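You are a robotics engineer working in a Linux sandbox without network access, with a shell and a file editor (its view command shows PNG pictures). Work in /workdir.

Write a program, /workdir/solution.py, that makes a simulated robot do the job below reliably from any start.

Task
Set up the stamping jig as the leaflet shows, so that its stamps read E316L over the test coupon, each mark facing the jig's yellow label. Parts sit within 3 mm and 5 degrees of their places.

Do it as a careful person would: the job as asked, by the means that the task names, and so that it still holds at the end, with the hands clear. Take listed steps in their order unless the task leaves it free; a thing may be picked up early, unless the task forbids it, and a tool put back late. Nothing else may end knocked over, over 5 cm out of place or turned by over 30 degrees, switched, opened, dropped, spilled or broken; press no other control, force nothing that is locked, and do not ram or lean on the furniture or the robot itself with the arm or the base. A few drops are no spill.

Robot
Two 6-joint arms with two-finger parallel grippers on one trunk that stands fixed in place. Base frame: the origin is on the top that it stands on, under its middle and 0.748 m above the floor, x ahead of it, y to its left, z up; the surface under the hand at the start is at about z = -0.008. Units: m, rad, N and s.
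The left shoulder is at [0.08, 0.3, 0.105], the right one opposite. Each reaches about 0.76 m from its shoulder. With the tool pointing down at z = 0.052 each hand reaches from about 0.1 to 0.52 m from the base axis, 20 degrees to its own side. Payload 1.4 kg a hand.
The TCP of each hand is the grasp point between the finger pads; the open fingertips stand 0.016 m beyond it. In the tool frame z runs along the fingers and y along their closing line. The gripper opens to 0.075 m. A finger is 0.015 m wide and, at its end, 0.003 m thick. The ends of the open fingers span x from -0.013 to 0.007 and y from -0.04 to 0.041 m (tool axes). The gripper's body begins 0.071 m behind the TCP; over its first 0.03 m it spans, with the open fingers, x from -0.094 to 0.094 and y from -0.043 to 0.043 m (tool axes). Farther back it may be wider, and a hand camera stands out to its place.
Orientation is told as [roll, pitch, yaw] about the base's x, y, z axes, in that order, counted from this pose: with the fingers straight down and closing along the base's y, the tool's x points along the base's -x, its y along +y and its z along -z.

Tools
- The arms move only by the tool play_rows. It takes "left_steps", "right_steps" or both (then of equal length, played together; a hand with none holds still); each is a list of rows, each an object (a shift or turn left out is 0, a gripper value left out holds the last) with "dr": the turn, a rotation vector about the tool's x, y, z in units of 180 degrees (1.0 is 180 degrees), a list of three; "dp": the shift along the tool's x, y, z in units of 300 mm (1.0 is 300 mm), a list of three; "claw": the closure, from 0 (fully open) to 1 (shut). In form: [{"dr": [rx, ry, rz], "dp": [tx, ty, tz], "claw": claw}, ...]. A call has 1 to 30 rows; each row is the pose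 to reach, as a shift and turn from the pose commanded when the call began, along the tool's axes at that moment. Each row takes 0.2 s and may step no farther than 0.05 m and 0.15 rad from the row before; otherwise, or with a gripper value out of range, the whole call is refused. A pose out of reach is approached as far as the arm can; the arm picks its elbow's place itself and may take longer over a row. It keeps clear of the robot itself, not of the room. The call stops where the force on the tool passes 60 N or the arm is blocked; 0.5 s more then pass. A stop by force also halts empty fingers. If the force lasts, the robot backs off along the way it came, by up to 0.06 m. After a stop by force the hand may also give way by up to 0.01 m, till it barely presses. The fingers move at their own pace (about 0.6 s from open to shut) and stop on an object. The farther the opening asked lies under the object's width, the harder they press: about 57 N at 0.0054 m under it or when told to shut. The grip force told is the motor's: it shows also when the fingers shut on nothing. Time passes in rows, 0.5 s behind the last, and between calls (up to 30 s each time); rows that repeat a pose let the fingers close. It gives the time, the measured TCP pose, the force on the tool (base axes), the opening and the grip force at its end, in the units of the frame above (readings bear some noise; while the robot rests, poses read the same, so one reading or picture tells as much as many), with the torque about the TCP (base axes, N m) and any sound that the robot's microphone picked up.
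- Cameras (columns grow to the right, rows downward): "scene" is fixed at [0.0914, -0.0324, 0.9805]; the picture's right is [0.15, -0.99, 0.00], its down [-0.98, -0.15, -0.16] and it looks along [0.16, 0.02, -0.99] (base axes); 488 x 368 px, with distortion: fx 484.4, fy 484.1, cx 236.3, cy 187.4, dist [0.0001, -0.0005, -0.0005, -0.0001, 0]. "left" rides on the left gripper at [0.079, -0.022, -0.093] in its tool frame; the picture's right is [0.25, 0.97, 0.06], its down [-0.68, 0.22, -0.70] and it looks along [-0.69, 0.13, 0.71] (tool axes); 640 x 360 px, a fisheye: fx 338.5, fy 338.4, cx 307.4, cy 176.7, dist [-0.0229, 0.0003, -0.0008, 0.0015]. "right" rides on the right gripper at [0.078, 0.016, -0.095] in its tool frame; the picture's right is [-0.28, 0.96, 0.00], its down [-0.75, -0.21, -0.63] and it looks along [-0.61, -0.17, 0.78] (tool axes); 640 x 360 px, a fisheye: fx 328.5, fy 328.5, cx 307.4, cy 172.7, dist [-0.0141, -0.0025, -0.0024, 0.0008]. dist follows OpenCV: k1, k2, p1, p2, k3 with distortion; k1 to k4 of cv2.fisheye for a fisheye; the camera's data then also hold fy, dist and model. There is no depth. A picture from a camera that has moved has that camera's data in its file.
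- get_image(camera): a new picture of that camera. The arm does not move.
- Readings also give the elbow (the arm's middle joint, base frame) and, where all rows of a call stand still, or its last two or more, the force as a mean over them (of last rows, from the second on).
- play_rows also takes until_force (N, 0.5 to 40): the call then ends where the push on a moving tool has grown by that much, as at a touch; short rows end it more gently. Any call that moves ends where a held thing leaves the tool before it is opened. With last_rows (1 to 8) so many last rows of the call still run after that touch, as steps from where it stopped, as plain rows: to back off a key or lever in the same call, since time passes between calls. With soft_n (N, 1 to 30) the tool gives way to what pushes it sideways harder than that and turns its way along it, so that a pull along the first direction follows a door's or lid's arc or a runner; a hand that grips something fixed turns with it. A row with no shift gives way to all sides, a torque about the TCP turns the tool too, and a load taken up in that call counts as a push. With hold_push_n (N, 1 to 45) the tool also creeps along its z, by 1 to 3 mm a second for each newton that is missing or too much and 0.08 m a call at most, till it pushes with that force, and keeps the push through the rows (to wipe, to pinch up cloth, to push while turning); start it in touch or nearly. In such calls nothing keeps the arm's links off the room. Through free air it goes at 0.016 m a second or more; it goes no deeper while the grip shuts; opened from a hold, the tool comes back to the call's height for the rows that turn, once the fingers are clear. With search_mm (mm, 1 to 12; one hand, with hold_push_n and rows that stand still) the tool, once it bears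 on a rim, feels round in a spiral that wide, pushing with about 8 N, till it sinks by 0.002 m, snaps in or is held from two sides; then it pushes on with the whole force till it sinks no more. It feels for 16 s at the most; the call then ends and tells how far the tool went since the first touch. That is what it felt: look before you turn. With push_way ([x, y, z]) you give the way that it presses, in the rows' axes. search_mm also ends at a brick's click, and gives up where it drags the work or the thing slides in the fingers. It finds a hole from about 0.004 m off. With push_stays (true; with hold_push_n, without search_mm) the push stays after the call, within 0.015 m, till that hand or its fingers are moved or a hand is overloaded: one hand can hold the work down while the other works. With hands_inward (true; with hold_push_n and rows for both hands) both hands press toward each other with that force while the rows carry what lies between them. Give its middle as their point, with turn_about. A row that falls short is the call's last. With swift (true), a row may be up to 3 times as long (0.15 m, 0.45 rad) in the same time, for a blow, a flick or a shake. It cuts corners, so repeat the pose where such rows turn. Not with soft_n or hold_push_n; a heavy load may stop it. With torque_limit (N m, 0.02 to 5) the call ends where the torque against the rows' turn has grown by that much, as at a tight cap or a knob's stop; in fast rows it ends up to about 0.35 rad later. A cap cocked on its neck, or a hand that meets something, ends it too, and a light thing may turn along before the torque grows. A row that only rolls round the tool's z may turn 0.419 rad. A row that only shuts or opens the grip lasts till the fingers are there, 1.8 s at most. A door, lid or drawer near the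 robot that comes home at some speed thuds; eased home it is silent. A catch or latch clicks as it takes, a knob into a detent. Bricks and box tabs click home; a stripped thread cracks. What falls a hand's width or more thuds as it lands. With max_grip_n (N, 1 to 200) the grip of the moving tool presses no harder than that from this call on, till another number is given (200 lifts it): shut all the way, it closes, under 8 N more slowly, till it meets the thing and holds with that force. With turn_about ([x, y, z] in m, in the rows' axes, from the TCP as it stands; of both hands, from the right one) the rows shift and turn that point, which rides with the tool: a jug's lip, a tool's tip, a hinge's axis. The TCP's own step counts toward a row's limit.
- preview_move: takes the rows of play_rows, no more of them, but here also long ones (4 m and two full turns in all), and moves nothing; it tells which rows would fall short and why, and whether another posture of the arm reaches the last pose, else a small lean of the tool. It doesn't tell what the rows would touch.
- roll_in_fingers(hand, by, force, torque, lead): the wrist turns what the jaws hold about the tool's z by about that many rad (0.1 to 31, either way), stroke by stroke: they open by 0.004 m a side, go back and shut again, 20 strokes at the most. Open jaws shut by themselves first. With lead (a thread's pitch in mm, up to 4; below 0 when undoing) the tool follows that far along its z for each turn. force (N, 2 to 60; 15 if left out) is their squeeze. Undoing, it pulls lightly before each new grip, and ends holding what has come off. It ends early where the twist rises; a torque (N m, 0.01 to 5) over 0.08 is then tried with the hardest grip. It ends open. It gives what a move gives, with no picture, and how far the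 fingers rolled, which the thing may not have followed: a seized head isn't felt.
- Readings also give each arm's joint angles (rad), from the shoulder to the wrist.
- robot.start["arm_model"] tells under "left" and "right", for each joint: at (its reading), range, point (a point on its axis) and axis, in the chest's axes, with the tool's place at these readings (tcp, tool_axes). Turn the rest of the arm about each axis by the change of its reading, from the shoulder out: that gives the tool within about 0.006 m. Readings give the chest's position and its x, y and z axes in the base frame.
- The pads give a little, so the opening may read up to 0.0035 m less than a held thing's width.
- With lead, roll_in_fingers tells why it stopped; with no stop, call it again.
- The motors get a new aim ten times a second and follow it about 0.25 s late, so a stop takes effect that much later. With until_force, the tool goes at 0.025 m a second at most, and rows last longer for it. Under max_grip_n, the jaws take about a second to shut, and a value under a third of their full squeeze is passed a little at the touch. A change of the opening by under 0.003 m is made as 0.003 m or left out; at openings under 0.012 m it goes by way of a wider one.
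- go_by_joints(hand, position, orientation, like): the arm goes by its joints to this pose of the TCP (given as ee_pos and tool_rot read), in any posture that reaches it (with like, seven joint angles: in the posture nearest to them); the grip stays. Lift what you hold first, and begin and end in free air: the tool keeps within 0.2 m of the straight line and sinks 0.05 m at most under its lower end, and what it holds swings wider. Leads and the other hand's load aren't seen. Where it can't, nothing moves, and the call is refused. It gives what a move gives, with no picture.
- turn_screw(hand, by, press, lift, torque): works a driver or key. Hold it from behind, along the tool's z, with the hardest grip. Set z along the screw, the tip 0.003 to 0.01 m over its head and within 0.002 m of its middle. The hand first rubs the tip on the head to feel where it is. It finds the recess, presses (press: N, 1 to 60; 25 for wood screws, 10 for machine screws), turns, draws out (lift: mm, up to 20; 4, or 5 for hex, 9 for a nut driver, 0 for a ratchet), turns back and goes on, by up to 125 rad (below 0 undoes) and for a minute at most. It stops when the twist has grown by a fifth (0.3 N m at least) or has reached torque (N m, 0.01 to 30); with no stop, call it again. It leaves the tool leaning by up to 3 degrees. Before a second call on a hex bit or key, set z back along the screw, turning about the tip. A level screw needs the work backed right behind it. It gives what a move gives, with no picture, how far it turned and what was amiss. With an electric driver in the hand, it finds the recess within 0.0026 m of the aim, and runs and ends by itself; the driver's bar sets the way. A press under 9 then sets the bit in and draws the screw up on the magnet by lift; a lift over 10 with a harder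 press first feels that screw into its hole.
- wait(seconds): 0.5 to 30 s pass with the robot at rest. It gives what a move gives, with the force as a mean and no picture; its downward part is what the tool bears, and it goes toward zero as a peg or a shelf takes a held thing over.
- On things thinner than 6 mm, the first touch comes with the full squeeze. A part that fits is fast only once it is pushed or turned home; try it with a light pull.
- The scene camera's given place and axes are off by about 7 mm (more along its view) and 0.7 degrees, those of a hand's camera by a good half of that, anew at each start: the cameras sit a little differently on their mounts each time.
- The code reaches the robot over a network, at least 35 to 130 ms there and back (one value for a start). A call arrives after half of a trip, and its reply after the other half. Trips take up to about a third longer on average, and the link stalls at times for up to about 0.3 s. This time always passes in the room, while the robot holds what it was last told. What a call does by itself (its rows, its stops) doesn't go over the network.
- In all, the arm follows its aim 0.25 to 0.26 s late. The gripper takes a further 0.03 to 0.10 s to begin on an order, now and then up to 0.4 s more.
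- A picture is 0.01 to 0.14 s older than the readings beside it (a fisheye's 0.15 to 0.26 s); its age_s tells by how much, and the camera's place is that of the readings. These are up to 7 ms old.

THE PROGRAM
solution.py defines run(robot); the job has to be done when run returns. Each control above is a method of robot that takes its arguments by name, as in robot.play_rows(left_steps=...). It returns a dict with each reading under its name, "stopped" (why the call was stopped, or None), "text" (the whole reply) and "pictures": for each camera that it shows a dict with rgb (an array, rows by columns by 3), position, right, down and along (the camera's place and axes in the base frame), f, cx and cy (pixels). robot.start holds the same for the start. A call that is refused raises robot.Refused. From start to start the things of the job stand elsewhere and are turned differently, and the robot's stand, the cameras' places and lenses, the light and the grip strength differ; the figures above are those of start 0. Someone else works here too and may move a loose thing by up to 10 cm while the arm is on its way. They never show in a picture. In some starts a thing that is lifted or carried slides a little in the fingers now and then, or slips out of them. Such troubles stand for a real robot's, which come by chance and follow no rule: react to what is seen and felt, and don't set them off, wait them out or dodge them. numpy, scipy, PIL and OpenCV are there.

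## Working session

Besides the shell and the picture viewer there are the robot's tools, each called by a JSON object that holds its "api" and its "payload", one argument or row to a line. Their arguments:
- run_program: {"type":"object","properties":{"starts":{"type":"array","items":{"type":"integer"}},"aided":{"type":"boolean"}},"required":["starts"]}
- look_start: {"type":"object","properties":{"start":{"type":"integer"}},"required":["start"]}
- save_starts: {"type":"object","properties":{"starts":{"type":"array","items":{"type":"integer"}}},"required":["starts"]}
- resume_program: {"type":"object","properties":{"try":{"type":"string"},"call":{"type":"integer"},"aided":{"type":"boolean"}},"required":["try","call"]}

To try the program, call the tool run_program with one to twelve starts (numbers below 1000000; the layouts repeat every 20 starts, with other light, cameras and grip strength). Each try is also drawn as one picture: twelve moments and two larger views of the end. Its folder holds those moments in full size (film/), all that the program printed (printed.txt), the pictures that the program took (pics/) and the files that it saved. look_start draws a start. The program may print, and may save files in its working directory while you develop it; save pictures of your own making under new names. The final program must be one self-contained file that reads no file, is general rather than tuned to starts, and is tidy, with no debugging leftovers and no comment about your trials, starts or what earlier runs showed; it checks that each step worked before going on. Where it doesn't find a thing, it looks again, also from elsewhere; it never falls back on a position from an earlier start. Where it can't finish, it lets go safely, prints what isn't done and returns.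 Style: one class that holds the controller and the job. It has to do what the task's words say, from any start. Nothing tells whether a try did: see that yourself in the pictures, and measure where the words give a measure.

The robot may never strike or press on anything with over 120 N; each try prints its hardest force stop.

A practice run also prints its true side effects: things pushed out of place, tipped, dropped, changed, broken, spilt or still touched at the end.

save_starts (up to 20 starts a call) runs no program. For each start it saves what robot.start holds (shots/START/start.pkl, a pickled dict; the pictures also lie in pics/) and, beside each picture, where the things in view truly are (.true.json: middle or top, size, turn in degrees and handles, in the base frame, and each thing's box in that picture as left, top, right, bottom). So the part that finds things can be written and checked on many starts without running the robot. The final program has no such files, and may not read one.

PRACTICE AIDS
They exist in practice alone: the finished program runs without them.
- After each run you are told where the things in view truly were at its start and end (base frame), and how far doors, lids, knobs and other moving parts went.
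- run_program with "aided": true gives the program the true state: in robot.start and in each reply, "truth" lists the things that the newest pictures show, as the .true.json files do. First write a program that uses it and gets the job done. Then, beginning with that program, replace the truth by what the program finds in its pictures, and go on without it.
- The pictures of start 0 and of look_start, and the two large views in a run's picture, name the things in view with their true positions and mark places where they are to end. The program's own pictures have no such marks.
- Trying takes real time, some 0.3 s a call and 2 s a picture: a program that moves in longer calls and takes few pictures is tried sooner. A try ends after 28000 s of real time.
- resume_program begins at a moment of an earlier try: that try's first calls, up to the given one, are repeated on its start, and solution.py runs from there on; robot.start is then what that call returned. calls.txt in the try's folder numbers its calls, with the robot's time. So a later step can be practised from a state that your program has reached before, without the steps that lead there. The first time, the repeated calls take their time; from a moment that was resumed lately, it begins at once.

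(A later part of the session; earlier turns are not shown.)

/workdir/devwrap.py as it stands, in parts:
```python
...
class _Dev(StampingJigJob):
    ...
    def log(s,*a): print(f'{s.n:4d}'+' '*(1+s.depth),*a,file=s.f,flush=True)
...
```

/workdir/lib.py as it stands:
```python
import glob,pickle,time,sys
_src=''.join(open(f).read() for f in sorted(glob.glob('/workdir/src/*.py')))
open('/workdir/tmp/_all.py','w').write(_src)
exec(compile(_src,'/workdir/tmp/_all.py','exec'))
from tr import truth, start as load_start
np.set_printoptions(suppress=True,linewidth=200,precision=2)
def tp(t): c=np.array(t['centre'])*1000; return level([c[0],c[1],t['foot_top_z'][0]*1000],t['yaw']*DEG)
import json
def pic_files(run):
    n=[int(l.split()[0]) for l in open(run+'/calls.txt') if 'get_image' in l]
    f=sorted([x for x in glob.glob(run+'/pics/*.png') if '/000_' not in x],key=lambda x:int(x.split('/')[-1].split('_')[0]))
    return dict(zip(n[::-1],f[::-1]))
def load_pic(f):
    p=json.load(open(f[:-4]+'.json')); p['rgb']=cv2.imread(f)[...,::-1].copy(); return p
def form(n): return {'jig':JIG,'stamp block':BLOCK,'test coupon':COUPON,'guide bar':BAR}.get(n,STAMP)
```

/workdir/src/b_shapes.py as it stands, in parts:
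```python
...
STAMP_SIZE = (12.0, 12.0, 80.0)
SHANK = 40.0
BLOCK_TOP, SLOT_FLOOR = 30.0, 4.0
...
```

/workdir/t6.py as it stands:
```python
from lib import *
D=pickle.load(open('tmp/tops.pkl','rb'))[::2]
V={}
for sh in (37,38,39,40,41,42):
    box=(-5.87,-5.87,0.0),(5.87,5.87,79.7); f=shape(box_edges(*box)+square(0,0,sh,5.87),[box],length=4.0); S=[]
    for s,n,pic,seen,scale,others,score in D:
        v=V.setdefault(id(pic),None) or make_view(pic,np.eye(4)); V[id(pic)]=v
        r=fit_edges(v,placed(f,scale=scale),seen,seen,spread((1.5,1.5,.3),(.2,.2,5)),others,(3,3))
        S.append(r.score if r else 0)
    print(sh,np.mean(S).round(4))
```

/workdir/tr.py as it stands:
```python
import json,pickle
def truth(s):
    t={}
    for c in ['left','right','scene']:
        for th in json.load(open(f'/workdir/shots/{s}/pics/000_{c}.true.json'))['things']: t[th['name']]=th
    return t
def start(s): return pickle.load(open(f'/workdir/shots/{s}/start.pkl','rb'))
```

{"api": "run_program", "payload": {
  "starts": [0,1,2,5],
  "aided": true
}}

```text
start 0: the program ran to its end; ended at 585 s after 281 calls; force stops 0; side effects: st red is still touched; picture: runs/010_start0/film.png
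truly, at the start (base frame, m): stamping jig base middle [0.247, 0.008, 0.023], turned -7.0 degrees; test coupon middle [0.223, 0.258, 0.014], turned 99.0 degrees; guide bar middle [0.314, 0.25, 0.021], turned -85.0 degrees; green stamp middle [0.277, -0.173, 0.034], turned 81.0 degrees; white stamp middle [0.27, -0.215, 0.034], turned 81.0 degrees; blue stamp middle [0.337, -0.226, 0.034], turned 81.0 degrees; yellow stamp middle [0.291, -0.087, 0.034], turned 81.0 degrees; red stamp middle [0.351, -0.141, 0.034], turned 81.0 degrees; pink stamp middle [0.344, -0.184, 0.034], turned -99.0 degrees; turntable base middle [0.45, 0.416, 0.039], turned -112.0 degrees; guide board middle [0.274, 0.234, 0.001], turned -90.0 degrees; stamp block middle [0.314, -0.157, 0.006], turned -99.0 degrees; purple stamp middle [0.284, -0.13, 0.034], turned -99.0 degrees; orange stamp middle [0.358, -0.098, 0.034], turned -99.0 degrees; leaflet middle [0.557, 0.108, 0.125], turned -82.0 degrees; blanket middle [0.227, 0.623, 0.014], its own corners [[0.146, 0.607, -0.005], [0.258, 0.561, -0.007], [0.326, 0.544, -0.007], [0.267, 0.719, -0.007]], 18% lying open
truly, at the end (base frame, m): stamping jig base middle [0.247, 0.008, 0.023], turned -7.0 degrees; test coupon middle [0.247, 0.008, 0.024], turned 173.0 degrees; guide bar middle [0.247, 0.008, 0.039], turned -7.0 degrees; green stamp middle [0.277, -0.173, 0.034], turned 81.0 degrees; white stamp middle [0.27, -0.215, 0.034], turned 81.0 degrees; blue stamp middle [0.337, -0.226, 0.034], turned 81.0 degrees; yellow stamp middle [0.291, -0.087, 0.034], turned 81.0 degrees; red stamp middle [0.229, -0.396, 0.115], turned -32.0 degrees; guide board middle [0.274, 0.234, 0.001], turned -90.0 degrees; blanket middle [0.227, 0.623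, 0.014], its own corners [[0.146, 0.607, -0.005], [0.258, 0.561, -0.007], [0.326, 0.544, -0.007], [0.267, 0.719, -0.007]], 18% lying open; pink stamp middle [0.344, -0.184, 0.034], turned -99.0 degrees; turntable base middle [0.45, 0.416, 0.039], turned -112.0 degrees; stamp block middle [0.314, -0.157, 0.006], turned -99.0 degrees; purple stamp middle [0.284, -0.13, 0.034], turned -99.0 degrees; orange stamp middle [0.358, -0.098, 0.034], turned -99.0 degrees
Not done: stamp E

start 1: the program crashed; ended at 763 s after 520 calls; force stops 0; side effects: none; picture: runs/010_start1/film.png
truly, at the start (base frame, m): stamping jig base middle [0.21, 0.011, 0.033], turned -20.0 degrees; test coupon middle [0.226, 0.181, 0.024], turned 87.0 degrees; guide bar middle [0.28, 0.193, 0.029], turned -82.0 degrees; green stamp middle [0.216, -0.236, 0.045], turned 82.0 degrees; white stamp middle [0.28, -0.292, 0.045], turned -98.0 degrees; blue stamp middle [0.209, -0.282, 0.045], turned 82.0 degrees; yellow stamp middle [0.294, -0.201, 0.045], turned 82.0 degrees; red stamp middle [0.229, -0.144, 0.045], turned -11.0 degrees; pink stamp middle [0.287, -0.246, 0.045], turned -98.0 degrees; turntable base middle [0.482, 0.388, 0.047], turned -66.0 degrees; orange stamp middle [0.3, -0.155, 0.045], turned -98.0 degrees; leaflet middle [0.503, -0.139, 0.132], turned -82.0 degrees; stamp block middle [0.255, -0.218, 0.015], turned -98.0 degrees; guide board middle [0.266, 0.179, 0.009], turned -93.0 degrees; purple stamp middle [0.222, -0.19, 0.045], turned -98.0 degrees; blanket middle [0.296, 0.581, 0.021], its own corners [[0.213, 0.58, 0.003], [0.316, 0.515, 0.0], [0.38, 0.487, 0.0], [0.352, 0.669, 0.0]], 18% lying open
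truly, at the end (base frame, m): stamping jig base middle [0.21, 0.011, 0.033], turned -20.0 degrees; test coupon middle [0.21, 0.011, 0.034], turned 160.0 degrees; guide bar middle [0.21, 0.011, 0.05], turned -20.0 degrees; green stamp middle [0.216, -0.236, 0.045], turned 82.0 degrees; white stamp middle [0.28, -0.292, 0.045], turned -98.0 degrees; blue stamp middle [0.209, -0.282, 0.045], turned 82.0 degrees; yellow stamp middle [0.294, -0.201, 0.045], turned 82.0 degrees; red stamp middle [0.229, -0.145, 0.045], turned -8.0 degrees; pink stamp middle [0.287, -0.246, 0.045], turned -98.0 degrees; stamp block middle [0.255, -0.218, 0.015], turned -98.0 degrees; purple stamp middle [0.222, -0.19, 0.045], turned -98.0 degrees; blanket middle [0.296, 0.581, 0.021], its own corners [[0.213, 0.58, 0.003], [0.316, 0.515, 0.0], [0.38, 0.487, 0.0], [0.352, 0.669, 0.0]], 18% lying open; guide board middle [0.266, 0.179, 0.009], turned -93.0 degrees; orange stamp middle [0.3, -0.155, 0.045], turned -98.0 degrees; turntable base middle [0.482, 0.388, 0.047], turned -66.0 degrees; leaflet middle [0.503, -0.139, 0.132], turned -82.0 degrees
Traceback (most recent call last):
  File "solution.py", line 1423, in run
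    try: j.run()
         ~~~~~^^
  File "solution.py", line 1344, in run
    self.advance(part)
    ~~~~~~~~~~~~^^^^^^
  File "solution.py", line 1327, in advance
    if not self.is_known(part) and not self.locate(self.root(part)):
                                       ~~~~~~~~~~~^^^^^^^^^^^^^^^^^
  File "solution.py", line 1415, in m
    try: r=getattr(StampingJigJob,name)(s,*a,**k)
           ~~~~~~~~~~~~~~~~~~~~~~~~~~~~^^^^^^^^^^
  File "solution.py", line 1088, in locate
    for place in self.places_to_look(thing):
                 ~~~~~~~~~~~~~~~~~~~^^^^^^^
  File "solution.py", line 1080, in places_to_look
    for pose in self.guesses(make_view(picture, told_camera(picture)), thing):
                ~~~~~~~~~~~~^^^^^^^^^^^^^^^^^^^^^^^^^^^^^^^^^^^^^^^^^^^^^^^^^
  File "solution.py", line 1002, in guesses
    poses = [guess.pose for guess in thing.spot(view, foot, self.scale)]
                                     ~~~~~~~~~~^^^^^^^^^^^^^^^^^^^^^^^^
TypeError: 'NoneType' object is not callable

start 2: the program ran to its end; ended at 886 s after 519 calls; force stops 0; side effects: st green is still touched; picture: runs/010_start2/film.png
truly, at the start (base frame, m): stamping jig base middle [0.258, 0.056, 0.026], turned 97.0 degrees; test coupon middle [0.28, 0.265, 0.019], turned 90.0 degrees; guide bar middle [0.358, 0.247, 0.024], turned 94.0 degrees; green stamp middle [0.35, -0.128, 0.038], turned 84.0 degrees; white stamp middle [0.286, -0.078, 0.038], turned 84.0 degrees; blue stamp middle [0.342, -0.216, 0.038], turned 84.0 degrees; yellow stamp middle [0.278, -0.165, 0.038], turned 81.0 degrees; red stamp middle [0.273, -0.209, 0.038], turned 178.0 degrees; guide board middle [0.306, 0.264, 0.004], turned -96.0 degrees; pink stamp middle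 [0.346, -0.172, 0.038], turned -96.0 degrees; stamp block middle [0.314, -0.147, 0.009], turned -96.0 degrees; turntable base middle [0.502, 0.444, 0.038], turned -132.0 degrees; purple stamp middle [0.282, -0.121, 0.038], turned -96.0 degrees; orange stamp middle [0.354, -0.084, 0.038], turned -96.0 degrees; leaflet middle [0.556, 0.012, 0.127], turned -103.0 degrees; blanket middle [0.328, 0.668, 0.016], its own corners [[0.246, 0.664, -0.002], [0.351, 0.603, -0.005], [0.416, 0.576, -0.005], [0.381, 0.758, -0.005]], 18% lying open
truly, at the end (base frame, m): stamping jig base middle [0.258, 0.056, 0.026], turned 97.0 degrees; test coupon middle [0.258, 0.056, 0.027], turned 97.0 degrees; guide bar middle [0.258, 0.056, 0.042], turned 97.0 degrees; green stamp middle [0.223, -0.398, 0.119], turned -31.0 degrees; white stamp middle [0.286, -0.078, 0.038], turned 84.0 degrees; blue stamp middle [0.261, 0.036, 0.071], turned 97.0 degrees; yellow stamp middle [0.258, 0.056, 0.071], turned 97.0 degrees; red stamp middle [0.263, 0.017, 0.071], turned 98.0 degrees; guide board middle [0.306, 0.264, 0.004], turned -96.0 degrees; pink stamp middle [0.346, -0.172, 0.038], turned -96.0 degrees; stamp block middle [0.314, -0.147, 0.009], turned -96.0 degrees; purple stamp middle [0.282, -0.121, 0.038], turned -96.0 degrees; turntable base middle [0.502, 0.444, 0.038], turned -132.0 degrees; orange stamp middle [0.354, -0.084, 0.038], turned -96.0 degrees
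Not done: stamp 6

start 5: the program crashed; ended at 580 s after 266 calls; force stops 0; side effects: none; picture: runs/010_start5/film.png
truly, at the start (base frame, m): stamping jig base middle [0.203, 0.07, 0.034], turned 9.0 degrees; test coupon middle [0.19, 0.285, 0.025], turned 106.0 degrees; guide bar middle [0.291, 0.279, 0.026], turned -52.0 degrees; green stamp middle [0.263, -0.09, 0.046], turned 99.0 degrees; white stamp middle [0.36, -0.22, 0.046], turned 99.0 degrees; blue stamp middle [0.344, -0.125, 0.046], turned 99.0 degrees; yellow stamp middle [0.278, -0.185, 0.046], turned 99.0 degrees; red stamp middle [0.286, -0.232, 0.046], turned 99.0 degrees; pink stamp middle [0.352, -0.173, 0.046], turned -81.0 degrees; stamp block middle [0.311, -0.155, 0.016], turned -81.0 degrees; turntable base middle [0.381, 0.457, 0.045], turned -100.0 degrees; guide board middle [0.231, 0.283, 0.009], turned -92.0 degrees; purple stamp middle [0.271, -0.138, 0.046], turned -81.0 degrees; orange stamp middle [0.336, -0.078, 0.046], turned -81.0 degrees; leaflet middle [0.557, 0.089, 0.132], turned -85.0 degrees; blanket middle [0.2, 0.663, 0.021], its own corners [[0.119, 0.646, 0.003], [0.233, 0.602, 0.0], [0.301, 0.587, 0.001], [0.238, 0.76, 0.0]], 18% lying open
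truly, at the end (base frame, m): stamping jig base middle [0.203, 0.07, 0.034], turned 9.0 degrees; test coupon middle [0.203, 0.07, 0.035], turned -171.0 degrees; guide bar middle [0.203, 0.07, 0.052], turned 9.0 degrees; green stamp middle [0.263, -0.09, 0.046], turned 99.0 degrees; white stamp middle [0.36, -0.22, 0.046], turned 99.0 degrees; blue stamp middle [0.344, -0.125, 0.046], turned 101.0 degrees; yellow stamp middle [0.278, -0.185, 0.046], turned 99.0 degrees; red stamp middle [0.161, 0.064, 0.083], turned 10.0 degrees; guide board middle [0.231, 0.283, 0.009], turned -92.0 degrees; turntable base middle [0.381, 0.457, 0.045], turned -100.0 degrees; pink stamp middle [0.352, -0.173, 0.046], turned -81.0 degrees; purple stamp middle [0.27, -0.138, 0.046], turned -81.0 degrees; blanket middle [0.2, 0.663, 0.021], its own corners [[0.119, 0.646, 0.003], [0.233, 0.602, 0.0], [0.301, 0.587, 0.001], [0.238, 0.76, 0.0]], 18% lying open; stamp block middle [0.311, -0.155, 0.016], turned -81.0 degrees; orange stamp middle [0.336, -0.078, 0.046], turned -81.0 degrees
Traceback (most recent call last):
  File "solution.py", line 1423, in run
    try: j.run()
         ~~~~~^^
  File "solution.py", line 1344, in run
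    self.advance(part)
    ~~~~~~~~~~~~^^^^^^
  File "solution.py", line 1327, in advance
    if not self.is_known(part) and not self.locate(self.root(part)):
                                       ~~~~~~~~~~~^^^^^^^^^^^^^^^^^
  File "solution.py", line 1415, in m
    try: r=getattr(StampingJigJob,name)(s,*a,**k)
           ~~~~~~~~~~~~~~~~~~~~~~~~~~~~^^^^^^^^^^
  File "solution.py", line 1088, in locate
    for place in self.places_to_look(thing):
                 ~~~~~~~~~~~~~~~~~~~^^^^^^^
  File "solution.py", line 1080, in places_to_look
    for pose in self.guesses(make_view(picture, told_camera(picture)), thing):
                ~~~~~~~~~~~~^^^^^^^^^^^^^^^^^^^^^^^^^^^^^^^^^^^^^^^^^^^^^^^^^
  File "solution.py", line 1002, in guesses
    poses = [guess.pose for guess in thing.spot(view, foot, self.scale)]
                                     ~~~~~~~~~~^^^^^^^^^^^^^^^^^^^^^^^^
TypeError: 'NoneType' object is not callable
```

```bash
cd /workdir; sed -i 's/(37,38,39,40,41,42)/(34,35,35.5,36,36.5,37)/' t6.py && python3 t6.py | tr '\n' ';'; echo; for s in 0 1 2 5; do echo "== $s"; grep '!!\|LOWER\|plan' runs/010_start$s/log.txt | sed 's/  */ /g' | cut -c1-150 | sed -n '7,24p'; done
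```

```text
34 0.405;35 0.4136;35.5 0.4195;36 0.4242;36.5 0.4249;37 0.4188;
== 0
 71 plan test coupon ('left', 1.6, 'pocket', 2, 'tilt', 0, 'k', 2) 0.1
 77 !! pick failed
 77 plan test coupon ('left', 1.2, 'pocket', 0, 'tilt', 0, 'k', 0) 0.1
 91 plan test coupon ('left', 0.6, 'pocket', 0, 'tilt', -3, 'k', 0) 0.0
 102 LOWER test coupon 13.7 [-0.4 0.5 1.1 0.1 -0. 0.3] -> [ 0.3 -0.4 -5.1 -0.1 -0.2 0.5] F [1.6, -0.4, 6.7]
 117 LOWER test coupon 13.7 [ 0.4 -0. -0.2 -0.6 0. -0.1] -> [ 1.1 -1. -5.1 -1.1 -0.4 0.1] F [0.8, -0.4, 2.7]
 168 LOWER test coupon 13.7 [ 0.2 -0.2 -1.4 -1.5 -0.2 0.1] -> [-4. -0.5 -5.5 -1.9 0.8 0.2] F [1.8, -0.2, 3.8]
 186 LOWER test coupon 13.7 [ 0.2 0. 1. -0.6 0.7 0.2] -> [-2.6 0.1 -5.8 -0.8 1.3 0.3] F [1.1, -0.5, 1.3]
 192 LOWER test coupon 13.7 [ 0.3 0.4 -0.4 -0.5 0.6 0.1] -> [ 0.9 0.3 -11.1 -0.7 0.2 0. ] F [1.6, -1.2, 1.3]
 204 plan guide bar ('left', 1.3, 'pins', 2, 'tilt', 0, 'k', 2) 0.2
 217 plan guide bar ('left', 0.7, 'pins', 2, 'tilt', 0, 'k', -2) 0.0
 239 LOWER guide bar 30.2 [-0. -0. 0.8 0.6 -0.2 0.1] -> [ 0. -0. -28.2 0.5 -0.3 0.1] F [1.5, -0.9, -4.5]
 244 plan stamp E ('right', 2.0, 'hole 0', 0, 'tilt', -5, 'k', 0) 0.1
 259 !!load [0.23, 0.25] [ 0. 0. -0. 0. -0. 0.] foot [0. 0. 0.] open 10.8
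 259 !! pick failed
 259 plan stamp E ('right', 1.2, 'hole 0', 0, 'tilt', -4, 'k', 0) 0.0
 273 LOWER stamp E 23.4 [-0.1 0.1 -0.2 0.1 -0.3 -0.7] -> [ 0.2 0.3 -21.7 -0. -0.3 -0.7] F [1.3, -0.7, 0.6]
 274 !!see jig 0.27 0.27 
== 1
 374 LOWER test coupon 14.4 [-1.2 0.2 0.2 -0.1 -0.6 -0. ] -> [-4.8 -0. -4.5 -0.4 0.1 0. ] F [1.1, -0.8, 2.8]
 407 LOWER test coupon 14.4 [-1.2 0.1 -0.3 -0.1 -0.3 -0.1] -> [-4.3 -0.1 -4.2 -0.3 0.3 -0.1] F [0.8, -0.2, 3.2]
 407 !! put failed
 407 plan test coupon ('left', 1.2, 'pocket', 0, 'tilt', 9, 'k', 0) 0.0
 417 LOWER test coupon 14.4 [ 0.2 -0. -1. -0.4 -0.5 0. ] -> [-5.5 -0. -5.3 -0.8 0.7 0. ] F [1.4, 0.3, 2.5]
 440 LOWER test coupon 14.4 [-0.4 -0.8 0.1 -0.4 0.4 -0.1] -> [ -0.6 -0.1 -12.7 -0.1 0.6 -0.1] F [0.2, -1.4, -0.6]
 452 plan guide bar ('left', 1.4, 'pins', 2, 'tilt', 0, 'k', 2) 0.1
 465 plan guide bar ('left', 0.8, 'pins', 2, 'tilt', 0, 'k', -2) 0.0
 494 LOWER guide bar 32.0 [-0.2 -0. 0.2 -0.3 -0.2 0. ] -> [ 0. -0.1 -28.4 -0.6 -0.5 0.1] F [1.1, 0.4, -4.1]
 499 plan stamp E ('right', 2.2, 'hole 0', 1, 'tilt', -10, 'k', 0) 0.2
 514 plan stamp E ('right', 1.2, 'hole 0', 1, 'tilt', -9, 'k', 0) 0.0
 515 !!STOP play_rows stopped in row 6 (right hand): the held thing left the tool; the commanded pose is now the measured one 0]] | stopped in row 6 (
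 515 !! put failed
== 2
 238 LOWER guide bar 30.5 [ 0.1 0.1 -1.1 -0.4 0.3 0.1] -> [ -0.3 0. -27.4 -0.4 0.5 0.2] F [0.3, -1.0, -1.4]
 243 plan stamp E ('right', 2.4, 'hole 0', 3, 'tilt', -10, 'k', 0) 0.2
 258 plan stamp E ('right', 1.4, 'hole 0', 3, 'tilt', -9, 'k', 0) 0.0
 292 LOWER stamp E 23.7 [ 0. -0.8 -0.4 1. 0.4 0.3] -> [ -0.7 1.8 -23.4 1.5 0.5 0.4] F [0.3, 2.0, 0.7]
 297 plan stamp 3 ('right', 2.4, 'hole 1', 0, 'tilt', -10, 'k', 0) 0.2
 312 plan stamp 3 ('right', 1.6, 'hole 1', 0, 'tilt', -9, 'k', 0) 0.0
 344 LOWER stamp 3 23.7 [ 0.1 0.2 -0.4 0.7 -1.6 -0.5] -> [ 0. 0.3 -3.2 -0.5 -3. -0.5] F [-0.4, -0.4, 8.3]
 348 LOWER stamp 3 23.7 [-0. -0.2 -0. 0.1 -0.3 -0. ] -> [-0.3 0. -2.5 -0.8 -1.4 -0. ] F [0.6, 0.6, 9.4]
 353 LOWER stamp 3 23.7 [ 0.3 -0.1 -0.3 0.1 -0.2 1.4] -> [ 0.1 0. -3.1 -0.8 -1.4 1.4] F [-0.3, -0.1, 8.9]
 378 LOWER stamp 3 23.7 [-0. 0. -0.8 1.7 -1.2 -0.2] -> [ 1.1 0.3 -21.8 1.7 -1.5 -0.2] F [1.0, 1.0, 2.7]
 383 plan stamp 1 ('right', 2.6, 'hole 2', 0, 'tilt', -10, 'k', 0) 0.2
 388 !!seat stamp 1 0.24 [-0.2 0.5 0.4 0.5 -0.1 -5.2]
 388 !! pick failed
 388 plan stamp 1 ('right', 2.6, 'hole 2', 0, 'tilt', -10, 'k', 0) 0.2
 400 plan stamp 1 ('right', 1.8, 'hole 2', 0, 'tilt', -9, 'k', 0) 0.0
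 412 LOWER stamp 1 23.7 [ 0.2 0.3 -0.2 0. 0.4 0.5] -> [ -0.3 0.8 -23.5 0. 0.4 0.5] F [0.6, 1.1, 2.1]
 417 plan stamp 6 ('right', 3.0, 'hole 3', 0, 'tilt', -15, 'k', 0) 0.1
 431 plan stamp 6 ('right', 1.7, 'hole 3', 0, 'tilt', -15, 'k', 0) 0.0
== 5
 206 plan stamp E ('right', 3.2, 'hole 0', 0, 'tilt', 10, 'k', 2) 0.2
 221 plan stamp E ('right', 1.9, 'hole 0', 0, 'tilt', 11, 'k', -2) 0.0
 243 LOWER stamp E 25.4 [ 0.1 0.1 0.2 -0.2 0.3 1.3] -> [ 0.3 -0.4 -23.4 -0.3 0.4 1.3] F [0.3, 1.5, 2.3]
 248 plan stamp 3 ('right', 3.9, 'hole 1', 0, 'tilt', 10, 'k', 2) 0.1
 260 !!STOP play_rows stopped in row 14 (right hand): the held thing left the tool; the commanded pose is now the measured one 0]] | stopped in row 14
 260 !! pick failed
```

```bash
cd /workdir && sed -i 's/SHANK = 40.0/SHANK = 36.2/' src/b_shapes.py; cat > lg.sh <<'EOF'
#!/bin/sh
# lg.sh run from to [pattern]
awk -v a=$2 -v b=$3 '$1>=a && $1<=b' /workdir/runs/$1/log.txt | grep "${4:-.}" | sed 's/  */ /g; s/\[ /[/g; s/ \]/]/g; s/-0\. /0 /g; s/0\. /0 /g; s/test //; s/guide //; s/stamp //' | cut -c1-150
EOF
chmod +x lg.sh; ./lg.sh 010_start0 42 102; ./lg.sh 010_start1 50 110 'see\|load\|LOW'
```

```text
 42 recognise block [0.32, 0.32, 0.29, 0.28, 0.24, 0.29, 0.24, 0.16, 0.17] [322.3 -160.1 -10.7 -0.7 0.2 81.2]
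 42 calib -11.1 0.969 [-1.1 1.4 -2.2 1. 1.9 2.]
 42 LOCATE coupon
 47 recognise coupon [0.51, 0.32, 0.08, 0.13] [225.2 267. 7.2 4.2 -7. 99.2]
 49 recognise coupon [0.53, 0.51, 0.19, 0.15, 0.43] [223.5 267. 6.3 5. -7.1 99.3]
 49 plan coupon ('left', 1.2, 'pocket', 2, 'tilt', 0, 'k', 2) 0.1
 49 PICK coupon
 51 see coupon 0.45 0.54 [-0.1 -1. 0.6 -0.3 0.3 0.2]
 55 see coupon 0.4 0.59 [-2.6 0.3 0.4 -2.2 1.8 -0.]
 56 settle True 1 [2.2 1.6 -4.8 2. 1.8 -0.] -> [0 1.1 -0.9 -0.1 -0.1 -0.1] droop [0 1. 0 -2. -1. 3.]
 58 see coupon 0.38 0.47 [-6.3 -239.5 -13.3 8.7 6.1 79.9]
 58 !! pick failed
 58 plan coupon ('left', 1.3, 'pocket', 2, 'tilt', -5, 'k', 2) 0.1
 58 PICK coupon
 62 see coupon 0.07 0.28 [-30 179.3 -10.6 -0.8 -2.1 82.5]
 62 !! pick failed
 62 plan coupon ('left', 1.5, 'pocket', 2, 'tilt', 0, 'k', 2) 0.1
 62 PICK coupon
 64 see coupon 0.15 0.52 [-12.6 0.8 -9.6 3. -6.4 10.5]
 67 see coupon 0.34 0.35 [-0.2 -2.2 -0.3 -3.1 0 0.7]
 69 settle True 2 [11.8 -6.4 -24.9 5.5 2.6 1.5] -> [0.7 0.4 -2.8 -0.2 -0.7 0.1] droop [1. 17. 3. 2. 16. 2.]
 71 see coupon 0.38 0.51 [-32.3 30.7 1.5 0.7 10.1 3.6]
 71 !! pick failed
 71 plan coupon ('left', 1.6, 'pocket', 2, 'tilt', 0, 'k', 2) 0.1
 71 PICK coupon
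 74 see coupon 0.31 0.4 [0.1 2.2 -1.5 0.1 0.9 0.2]
 77 see coupon 0.31 0.47 [-137.4 -299. 1.5 -0.9 1.7 12.9]
 77 !! pick failed
 77 plan coupon ('left', 1.2, 'pocket', 0, 'tilt', 0, 'k', 0) 0.1
 77 PICK coupon
 80 see coupon 0.09 0.53 [3.5 14.8 7.9 4. 6.1 -9.2]
 84 see coupon 0.36 0.51 [2.2 -0.4 1.3 1.9 -2.8 -0.4]
 85 settle True 1 [3.6 2.1 -1.7 1.9 3.8 -0.5] -> [0 0.2 2. 0 0.2 0.1] droop [0 9. 4. -9. 4. 2.]
 87 see coupon 0.4 0.46 [1.4 0.4 -1.3 4.1 -0.2 -0.4]
 88 settle True 1 [2.1 0.4 -0.5 4.3 0.5 -0.3] -> [0.5 -0.4 -0.2 0.4 0 0.] droop [-1. 6. 3. -8. 4. 2.]
 91 load [0.23, 0.35] [0.5 -0.1 -3.9 0.1 2.6 -0.2] foot [1.3 -0.2 -3.9] open 29.0
 91 plan coupon ('left', 0.6, 'pocket', 0, 'tilt', -3, 'k', 0) 0.0
 91 PUT coupon pocket
 95 see jig 0.36 [-1. 3.6 0.3 0.4 0.5 0.1]
 95 load [0.29, 0.28] [0 -0.1 0.3 0 0.1 0.2] foot [0 -0.1 0.3] open 29.0
 97 see jig 0.51 [-0.7 -1.4 -1.1 0 0 0.2]
 97 load [0.31, 0.3] [0 0 -0.2 0 0.1 0.] foot [0.1 0 -0.2] open 29.0
 100 settle True 2 [0.8 -0.7 0.4 -0.2 0 0.] -> [-0.2 0.4 0.5 0.1 0.2 0.] droop [1. -3. -5. 2. -4. 2.]
 101 see jig 0.44 [-0.2 0.2 1. -0.2 -0.1 0.]
 101 load [0.36, 0.36] [0.2 0 -0.6 0 -0.2 -0.2] foot [0.1 0 -0.6] open 29.0
 102 LOWER coupon 13.7 [-0.4 0.5 1.1 0.1 0 0.3] -> [0.3 -0.4 -5.1 -0.1 -0.2 0.5] F [1.6, -0.4, 6.7]
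 68 see coupon 0.38 0.39 [1.3 5. -1.3 -0.6 0.6 0.3]
 71 see coupon 0.39 0.39 [-2.8 -2.8 2.5 0.1 0.3 -0.3]
 74 see coupon 0.36 0.38 [-2. 1.1 -0.1 0.1 0.1 -0.1]
 79 load [0.35, 0.38] [0.9 0.2 -0.3 -0.1 -0.1 0.3] foot [0.9 0.3 -0.3] open 30.4
 82 see jig 0.32 0.36 [0.5 -2.2 2.2 0.3 0 -0.2]
 82 load [0.38, 0.4] [0.1 -0.1 -0.1 0 0.6 -0.2] foot [0.2 -0.1 -0.1] open 30.4
 84 see jig 0.43 [-1.2 0.1 -0.9 -0.1 0 0.5]
 84 load [0.32, 0.37] [5.9 -0.2 -1.6 -0.2 -3. 0.5] foot [5.1 -0.1 -1.6] open 30.4
 87 see jig 0.41 [-1. 0.6 -1. 0.1 -0.3 0.]
 87 load [0.37, 0.42] [-5.6 0.1 0.1 -0.2 0 -0.1] foot [-5.6 0.1 0.1] open 30.4
 108 see jig 0.42 [-0.9 -0.2 0.3 -0.2 0.4 -0.1]
 108 load [0.38, 0.43] [4.5 0.1 0.3 -0.1 0 -0.] foot [4.5 0.1 0.3] open 30.4
```

```bash
cd /workdir && ls && wc -l src/*.py && cat build.sh devwrap.py ed.py lib.py lg.sh
```

```text
build.sh
bundle.py
devwrap.py
ed.py
errfit.py
explib.py
feas.py
fing.py
fing2.py
fitall.py
kin.py
kinpart.py
lg.sh
lib.py
models0.py
mon.py
mont.py
ov.py
pics
runs
shots
showfit.py
solution.py
src
start0
t1.py
t2.py
t3.py
t4.py
t5.py
t6.py
tab.py
tfind.py
tmount.py
tmp
tr.py
vis.py
  115 src/a_geom.py
  158 src/b_shapes.py
  154 src/c_fit.py
  129 src/d_find.py
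   51 src/e_marks.py
  116 src/f_arm.py
  630 src/g_job.py
 1353 total
#!/bin/sh
cd /workdir; cat src/*.py > solution.py; [ "$1" = final ] || cat devwrap.py >> solution.py; python3 -c "import solution"


# ======== practice logging (not part of the final program)
import pickle as _pk, time as _tm, traceback as _tb
np.set_printoptions(suppress=True, linewidth=220, precision=1)
class _Dev(StampingJigJob):
    def __init__(s, robot):
        s.f=open('log.txt','w'); s.n=0; s.depth=0; s.fits=[]; s.nv=None; s.t0=_tm.process_time(); s.truth={}
        outer=s
        class P:
            start=robot.start; Refused=robot.Refused
            def __getattr__(p,k):
                def call(**kw):
                    r=getattr(robot,k)(**kw); outer.n+=1
                    if r.get('stopped') or 'as far as' in r['text']: outer.log('!!STOP',k,r['stopped'],r['text'][r['text'].find('chest axes'):][60:400].replace('\n',' | '))
                    for l in r['text'].split('\n'):
                        if 'sound' in l or 'heard' in l: outer.log('!!SOUND',l)
                    for t in r.get('truth') or []: outer.truth[t['name']]=t
                    if 'clock' in r: outer.last=r
                    return r
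                return call
        super().__init__(P())
    def log(s,*a): print(f'{s.n:4d}'+' '*(1+s.depth),*a,file=s.f,flush=True)
    def take_picture(s,c):
        p=super().take_picture(c); s.nv=f'{s.n:03d}_{c}'; p['id']=s.nv; return p
    def fit(s,view,things,pose,prior,**k):
        global FOUND
        keep=FOUND; FOUND=-9; f=super().fit(view,things,pose,prior,**k); FOUND=keep
        s.scores=getattr(s,'scores',[])+[round(float(f.score),2) if f else None]
        if f: s.fits.append((view.picture['id'],things[0].name,[(t.name,s.pose_in(things[0],t)) for t in things],s.scale,f.seen,f.score,inv(view.camera)@pose,view.screens,view.camera))
        return f if f and f.score>FOUND else None
    def d(s,a,b):
        e=untwist(inv(a)@b); return np.r_[e[:3],e[3:]/DEG]
    def see_loose(s,view,thing,*a,**k):
        b=thing.pose; s.scores=[]; s.quiet=True; r=super().see_loose(view,thing,*a,**k); s.quiet=False
        s.log('see' if r else '!!see',thing.name,s.scores[0],s.scores[1:] and max(x or 0 for x in s.scores[1:]) or '',s.d(b,thing.pose) if r else ''); return r
    def see_seated(s,view,thing,*a,**k):
        s.scores=[]; r=super().see_seated(view,thing,*a,**k)
        if 'from' not in thing.name: s.log('seat' if r else '!!seat',thing.name,*s.scores,thing.socket and s.d(thing.socket.seat,thing.seat))
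        return r
    def see_load(s,view,arm):
        p=arm.load; b=p.held; s.scores=[]; r=super().see_load(view,arm); s.log('load' if r else '!!load',s.scores,s.d(np.eye(4),p.held@inv(b)),'foot',(p.held-b)[:3,3],'open',round(arm.opening,1)); return r
    def recognise(s,view,thing):
        if getattr(s,'quiet',0): return super().recognise(view,thing)
        s.scores=[]; f=super().recognise(view,thing); s.log('recognise',thing.name,s.scores,f and s.d(np.eye(4),f.pose)); return f
    def settle(s,arm,goal,carried,tol):
        n=s.n; b=s.d(goal,s.tool(arm)@carried); r=super().settle(arm,goal,carried,tol); s.log('settle',r,s.n-n,b,'->',s.d(goal,s.tool(arm)@carried),'droop',(arm.droop*1000).round()); s.goal=goal; return r
    def lower(s,arm,h,*a,**k):
        p=arm.load; b=s.d(s.goal,s.pose(p)); r=super().lower(arm,h,*a,**k); s.log('LOWER',p.name,round(h,1),b,'->',s.d(s.goal,s.pose(p)),'F',s.last[arm.hand+'_contact_force']); return r
    def plan(s,part):
        t=_tm.process_time(); m=super().plan(part)
        s.log('plan',part.name,m and (m.arm.hand,round(float(m.cost),1),m.socket.name,int(m.quarter),'tilt',round(math.asin(m.grasp[2,0])/DEG),'k',round(yaw_of(m.grasp@DOWN)/QUARTER)),round(_tm.process_time()-t,1)); return m
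    def survey(s,arm,*a):
        r=super().survey(arm,*a); s.log('calib',round(s.table,1),round(s.scale,3),arm.offsets/DEG); return r
    def finish_log(s):
        for t in s.stamps:
            if t.mark is not None: e=t.evidence/max(t.evidence.max(),1e-9); s.log(t.name,t.socket and t.socket.name,(e[t.mark]*100).round(),round(np.delete(e,t.mark,0).max(),2))
        s.log('cpu',round(_tm.process_time()-s.t0)); _pk.dump(s.fits,open('fits.pkl','wb'))
def _wrap(name):
    def m(s,*a,**k):
        s.log(name.upper(),*[x.name for x in a if hasattr(x,'name')]); s.depth+=1
        try: r=getattr(StampingJigJob,name)(s,*a,**k)
        finally: s.depth-=1
        if not r: s.log('!!',name,'failed')
        return r
    if hasattr(StampingJigJob,name): setattr(_Dev,name,m)
for _n in('pick','put','locate'): _wrap(_n)
def run(robot):
    j=_Dev(robot)
    try: j.run()
    except Exception: j.log(_tb.format_exc()); raise
    finally: j.finish_log()
def sub(f,*pairs):
    p=f if f.startswith('/') else '/workdir/src/'+f; s=open(p).read()
    for a,b in zip(pairs[::2],pairs[1::2]):
        assert s.count(a)==1,(f,a,s.count(a)); s=s.replace(a,b)
    open(p,'w').write(s)
def method(f,name,new):
    """replace a def (any indent) by new text"""
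    import re
    p='/workdir/src/'+f; s=open(p).read()
    m=re.search(r'^( *)def '+name+r'\(',s,re.M); ind=m.group(1)
    e=re.compile(r'\n\n+(?= {0,%d}\S)|\n+\Z'%len(ind)).search(s,m.end())
    open(p,'w').write(s[:m.start()]+new.strip('\n')+s[e.start():])
import glob,pickle,time,sys
_src=''.join(open(f).read() for f in sorted(glob.glob('/workdir/src/*.py')))
open('/workdir/tmp/_all.py','w').write(_src)
exec(compile(_src,'/workdir/tmp/_all.py','exec'))
from tr import truth, start as load_start
np.set_printoptions(suppress=True,linewidth=200,precision=2)
def tp(t): c=np.array(t['centre'])*1000; return level([c[0],c[1],t['foot_top_z'][0]*1000],t['yaw']*DEG)
import json
def pic_files(run):
    n=[int(l.split()[0]) for l in open(run+'/calls.txt') if 'get_image' in l]
    f=sorted([x for x in glob.glob(run+'/pics/*.png') if '/000_' not in x],key=lambda x:int(x.split('/')[-1].split('_')[0]))
    return dict(zip(n[::-1],f[::-1]))
def load_pic(f):
    p=json.load(open(f[:-4]+'.json')); p['rgb']=cv2.imread(f)[...,::-1].copy(); return p
def form(n): return {'jig':JIG,'stamp block':BLOCK,'test coupon':COUPON,'guide bar':BAR}.get(n,STAMP)
#!/bin/sh
# lg.sh run from to [pattern]
awk -v a=$2 -v b=$3 '$1>=a && $1<=b' /workdir/runs/$1/log.txt | grep "${4:-.}" | sed 's/  */ /g; s/\[ /[/g; s/ \]/]/g; s/-0\. /0 /g; s/0\. /0 /g; s/test //; s/guide //; s/stamp //' | cut -c1-150
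```

```bash
cd /workdir && cat src/a_geom.py src/b_shapes.py
```

```text
"""Sets up the stamping jig: coupon into the pocket, guide bar onto the pins, stamps E316L.

The parts are found by colour, then measured by fitting their edges in the hand cameras'
pictures. The same fits calibrate the arms, whose readings are off by some degrees.
Lengths are in millimetres, angles in radians, poses are 4 x 4 matrices.
"""
import contextlib
import itertools
import math
from types import SimpleNamespace as Record

import cv2
import numpy as np
from scipy.optimize import least_squares, linear_sum_assignment
from scipy.spatial import ConvexHull
from scipy.spatial.transform import Rotation

DEG = math.pi / 180
QUARTER = math.pi / 2
HANDS = ("left", "right")
UP = np.array([0.0, 0.0, 1.0])


# ---------------------------------------------------------------- geometry

def frame(place=(0, 0, 0), axes=None):
    pose = np.eye(4)
    pose[:3, 3] = place
    if axes is not None:
        pose[:3, :3] = axes
    return pose


def turn(vector):
    return cv2.Rodrigues(np.asarray(vector, float))[0]


def level(place, yaw=0.0):
    return frame(place, turn([0, 0, yaw]))


def levelled(pose):
    """The pose without tilts so small that they come from measuring."""
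    angles = Rotation.from_matrix(pose[:3, :3]).as_euler("xyz")
    angles *= abs(angles) > [5 * DEG, 2 * DEG, 0]
    return frame(pose[:3, 3], Rotation.from_euler("xyz", angles).as_matrix())


def yaw_of(pose):
    return math.atan2(pose[1, 0], pose[0, 0])


def twist(step):
    """The pose for a shift and a rotation vector, given as six numbers."""
    return frame(step[:3], turn(step[3:]))


def untwist(pose):
    vector = Rotation.from_matrix(pose[..., :3, :3]).as_rotvec()
    return np.concatenate([pose[..., :3, 3], vector], -1)


def inv(pose):
    return np.linalg.inv(pose)


def apply(pose, points):
    return np.asarray(points, float) @ pose[:3, :3].T + pose[:3, 3]


def about(point, vector):
    """A turn about an axis through the point."""
    return frame(point, turn(vector)) @ frame(-np.asarray(point, float))


def lifted(pose, height):
    return frame(UP * height) @ pose


def sized(pose, scale):
    """The pose with its shift scaled."""
    return pose * frame([scale] * 3, np.ones((3, 3)))


def norm(vectors):
    return np.linalg.norm(vectors, axis=-1)


def project(picture, points):
    """Pixels of points that are given in the camera's frame."""
    x, y, z = points[..., 0], points[..., 1], points[..., 2]
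    k = picture.get("dist", np.zeros(5))
    if picture.get("model") == "fisheye":
        radius = np.hypot(x, y) + 1e-9
        angle = np.arctan2(radius, z)
        gain = angle * np.polyval([k[3], k[2], k[1], k[0], 1], angle ** 2) / radius
        u, v = x * gain, y * gain
    else:
        x, y = x / np.maximum(z, 1), y / np.maximum(z, 1)
        square = x * x + y * y
        gain = np.polyval([k[4], k[1], k[0], 1], square)
        u = x * gain + 2 * k[2] * x * y + k[3] * (square + 2 * x * x)
        v = y * gain + 2 * k[3] * x * y + k[2] * (square + 2 * y * y)
    return np.stack([picture["f"] * u + picture["cx"],
                     picture.get("fy", picture["f"]) * v + picture["cy"]], -1)


def told_pose(metres, axes):
    return frame(np.array(metres) * 1000, Rotation.from_matrix(np.array(axes).T).as_matrix())


def told_camera(picture):
    return told_pose(picture["position"], [picture[key] for key in ("right", "down", "along")])


# ---------------------------------------------------------------- shapes
# A shape has short edge pieces to fit, convex solids that hide what is behind them, and
# upright round pins; its twins are poses in which it looks much the same.
# The parts are given at nominal size; their common scale is measured.

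JIG_TOP, PAD_TOP, PIN_TOP, PIN_X = 28.0, 38.0, 65.0, 67.0
COUPON_SIZE = (110.0, 30.0, 10.0)
BAR_SIZE = (158.0, 30.0, 20.0)
STAMP_SIZE = (12.0, 12.0, 80.0)
SHANK = 36.2
BLOCK_TOP, SLOT_FLOOR = 30.0, 4.0
SLOTS = [(45.0 * (i - 1.5), y) for y in (-35.0, 35.0) for i in range(4)]
HOLES = [(20.0 * (i - 2), 0.0) for i in range(5)]
HALF_TURN = level((0, 0, 0), math.pi)


def loop(points):
    return [(points[i - 1], points[i]) for i in range(len(points))]


def rectangle(x0, x1, y0, y1, z):
    return loop([(x0, y0, z), (x1, y0, z), (x1, y1, z), (x0, y1, z)])


def square(x, y, z, half):
    return rectangle(x - half, x + half, y - half, y + half, z)


def circle(x, y, z, radius, sides=8):
    radius /= math.cos(math.pi / sides)
    angles = (np.arange(sides) + 0.5) * 2 * math.pi / sides
    return loop([(x + radius * math.cos(a), y + radius * math.sin(a), z) for a in angles])


def box_edges(low, high):
    (x0, y0, z0), (x1, y1, z1) = low, high
    posts = [((x, y, z0), (x, y, z1)) for x in (x0, x1) for y in (y0, y1)]
    return rectangle(x0, x1, y0, y1, z0) + rectangle(x0, x1, y0, y1, z1) + posts


def corners(low, high):
    return np.array(list(itertools.product(*zip(low, high))), float)


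def solid(points):
    """The six faces of a convex solid, each as outward normal and offset."""
    faces = ConvexHull(points).equations
    return faces[np.unique(faces.round(4), axis=0, return_index=True)[1]]


def pieces(edges, length=7.0):
    cut = [np.zeros((0, 2, 3))]
    for a, b in np.array(edges, float).reshape(-1, 2, 3):
        points = np.linspace(a, b, max(1, round(norm(b - a) / length)) + 1)
        cut.append(np.stack([points[:-1], points[1:]], 1))
    return np.concatenate(cut)


def shape(edges, boxes, pins=(), twins=(), length=7.0):
    return Record(edges=pieces(edges, length), pins=pieces(pins), twins=twins,
                  solids=np.array([solid(corners(*box)) for box in boxes]).reshape(-1, 6, 4))


def placed(form, pose=np.eye(4), scale=1.0):
    return Record(edges=apply(pose, form.edges * scale), pins=apply(pose, form.pins * scale),
                  solids=form.solids * [1, 1, 1, scale] @ inv(pose))


def joined(forms):
    return Record(**{key: np.concatenate([getattr(form, key) for form in forms])
                     for key in ("edges", "pins", "solids")})


def jig_shape():
    """Origin under the middle, x along the pins, the yellow label toward -y."""
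    boxes = [((-79.0, -39.7, 4.0), (79.0, 39.7, JIG_TOP))]
    for end in (-1, 1):
        boxes.append(((end * 56.0, -23.7, JIG_TOP), (end * 80.1, 23.7, 37.8)))
        boxes += [((end * 43.9, side * 16.1, JIG_TOP), (end * 56.0, side * 23.7, 37.6))
                  for side in (-1, 1)]
    edges = [edge for box in boxes for edge in box_edges(*box)]
    edges += rectangle(-35.3, 35.3, -37.8, -24.2, JIG_TOP)
    edges += loop([(x, -39.7, z) for x, z in ((-60.5, 4.4), (60.5, 4.4), (60.5, 23), (-60.5, 23))])
    for x in (-PIN_X, PIN_X):
        edges += circle(x, 0, 64.8, 2.6, 6)
        boxes.append(((x - 2.6, -2.6, PAD_TOP), (x + 2.6, 2.6, 64.0)))
    return shape(edges, boxes, [((x, 0, 39), (x, 0, 62)) for x in (-PIN_X, PIN_X)],
                 [HALF_TURN])


def bar_shape():
    low, high = (-78.7, -14.85, 0.3), (78.7, 14.85, 20.0)
    edges = box_edges(low, high) + circle(-PIN_X, 0, 19.4, 3.7) + circle(PIN_X, 0, 19.4, 3.7)
    edges += [edge for x, y in HOLES for edge in square(x, y, 19.45, 6.2)]
    return shape(edges, [(low, (*high[:2], 19.3))], twins=[frame((x, 0, 0)) for x in (-20, 20)])


def block_shape():
    box = (-95.0, -65.0, 1.3), (95.0, 65.0, BLOCK_TOP)
    slots = [edge for x, y in SLOTS for edge in square(x, y, BLOCK_TOP, 7.5)]
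    return shape(box_edges(*box) + slots, [box],
                 twins=[frame((x, y, 0)) for x, y in ((-45, 0), (45, 0), (0, -70), (0, 70))])


def coupon_shape():
    box = (-54.9, -14.9, 0.2), (54.9, 14.9, 9.9)
    return shape(box_edges(*box), [box], length=5.0)


def stamp_shape():
    """Origin under the foot; the side with the mark faces -y."""
    box = (-5.87, -5.87, 0.0), (5.87, 5.87, 79.7)
    return shape(box_edges(*box) + square(0, 0, SHANK, 5.87), [box], length=4.0)


JIG, BAR, BLOCK = jig_shape(), bar_shape(), block_shape()
COUPON, STAMP = coupon_shape(), stamp_shape()
WRIST = solid(corners((-94, -45, -130), (105, 45, -68)))   # with the camera, in the tool's frame


def finger_outline(opening, eye):
    """The fingers' edges that stand out against the background, in the tool's frame."""
    points = np.array([(6.53, -0.06, 13.78), (6.53, 2.7, 13.78), (6.62, 7.45, -13.15),
                       (6.61, 19.52, -42), (7.21, 2.56, -42), (-6.89, -0.06, 12.53),
                       (-53.04, 2.56, -40)]) + [0, opening / 2, 0]
    edges = []
    for side in (-1, 1):
        tip, outer, knee, shoulder, root, back, heel = points * [1, side, 1]
        edges += [(tip, outer), (outer, knee), (knee, shoulder)]
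        sees_pad = side * eye[1] < opening / 2 + 3.5
        edges += [(tip, back), (back, heel)] if sees_pad else [(tip, root)]
    return shape(edges, [], length=2.5)


def gripper_solids(opening, margin):
    """The fingers and the gripper's body in the tool's frame, grown by the margin."""
    def section(z, outer, side):
        inner = 0.047 * (13.8 - z)
        return [(x, side * (opening / 2 + y), z)
                for x in (6.6, -6.0 - 0.875 * (13.8 - z)) for y in (inner, outer)]

    solids = [solid(corners((-94, -66, -80), (9, 66, -58)))]
    for side in (-1, 1):
        solids.append(solid(section(13.8, 2.7, side) + section(-13.2, 7.5, side)))
        solids.append(solid(section(-13.2, 7.5, side) + section(-62.0, 28.0, side)))
    return np.array(solids) - [0, 0, 0, margin]


def hidden(points, eye, solids):
    """For each point, whether a solid lies between it and the eye."""
    outside = np.einsum("pk,sfk->psf", points, solids[..., :3]) + solids[..., 3] + 0.15
    rate = solids[..., :3] @ eye + solids[..., 3] + 0.15 - outside
    crossing = -outside / np.where(abs(rate) < 1e-9, 1e-9, rate)
    enter = np.where(rate < 0, crossing, 0).max(2, initial=0)
    leave = np.where(rate >= 0, crossing, 1).min(2, initial=1)
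    return (enter < leave).any(1)
```

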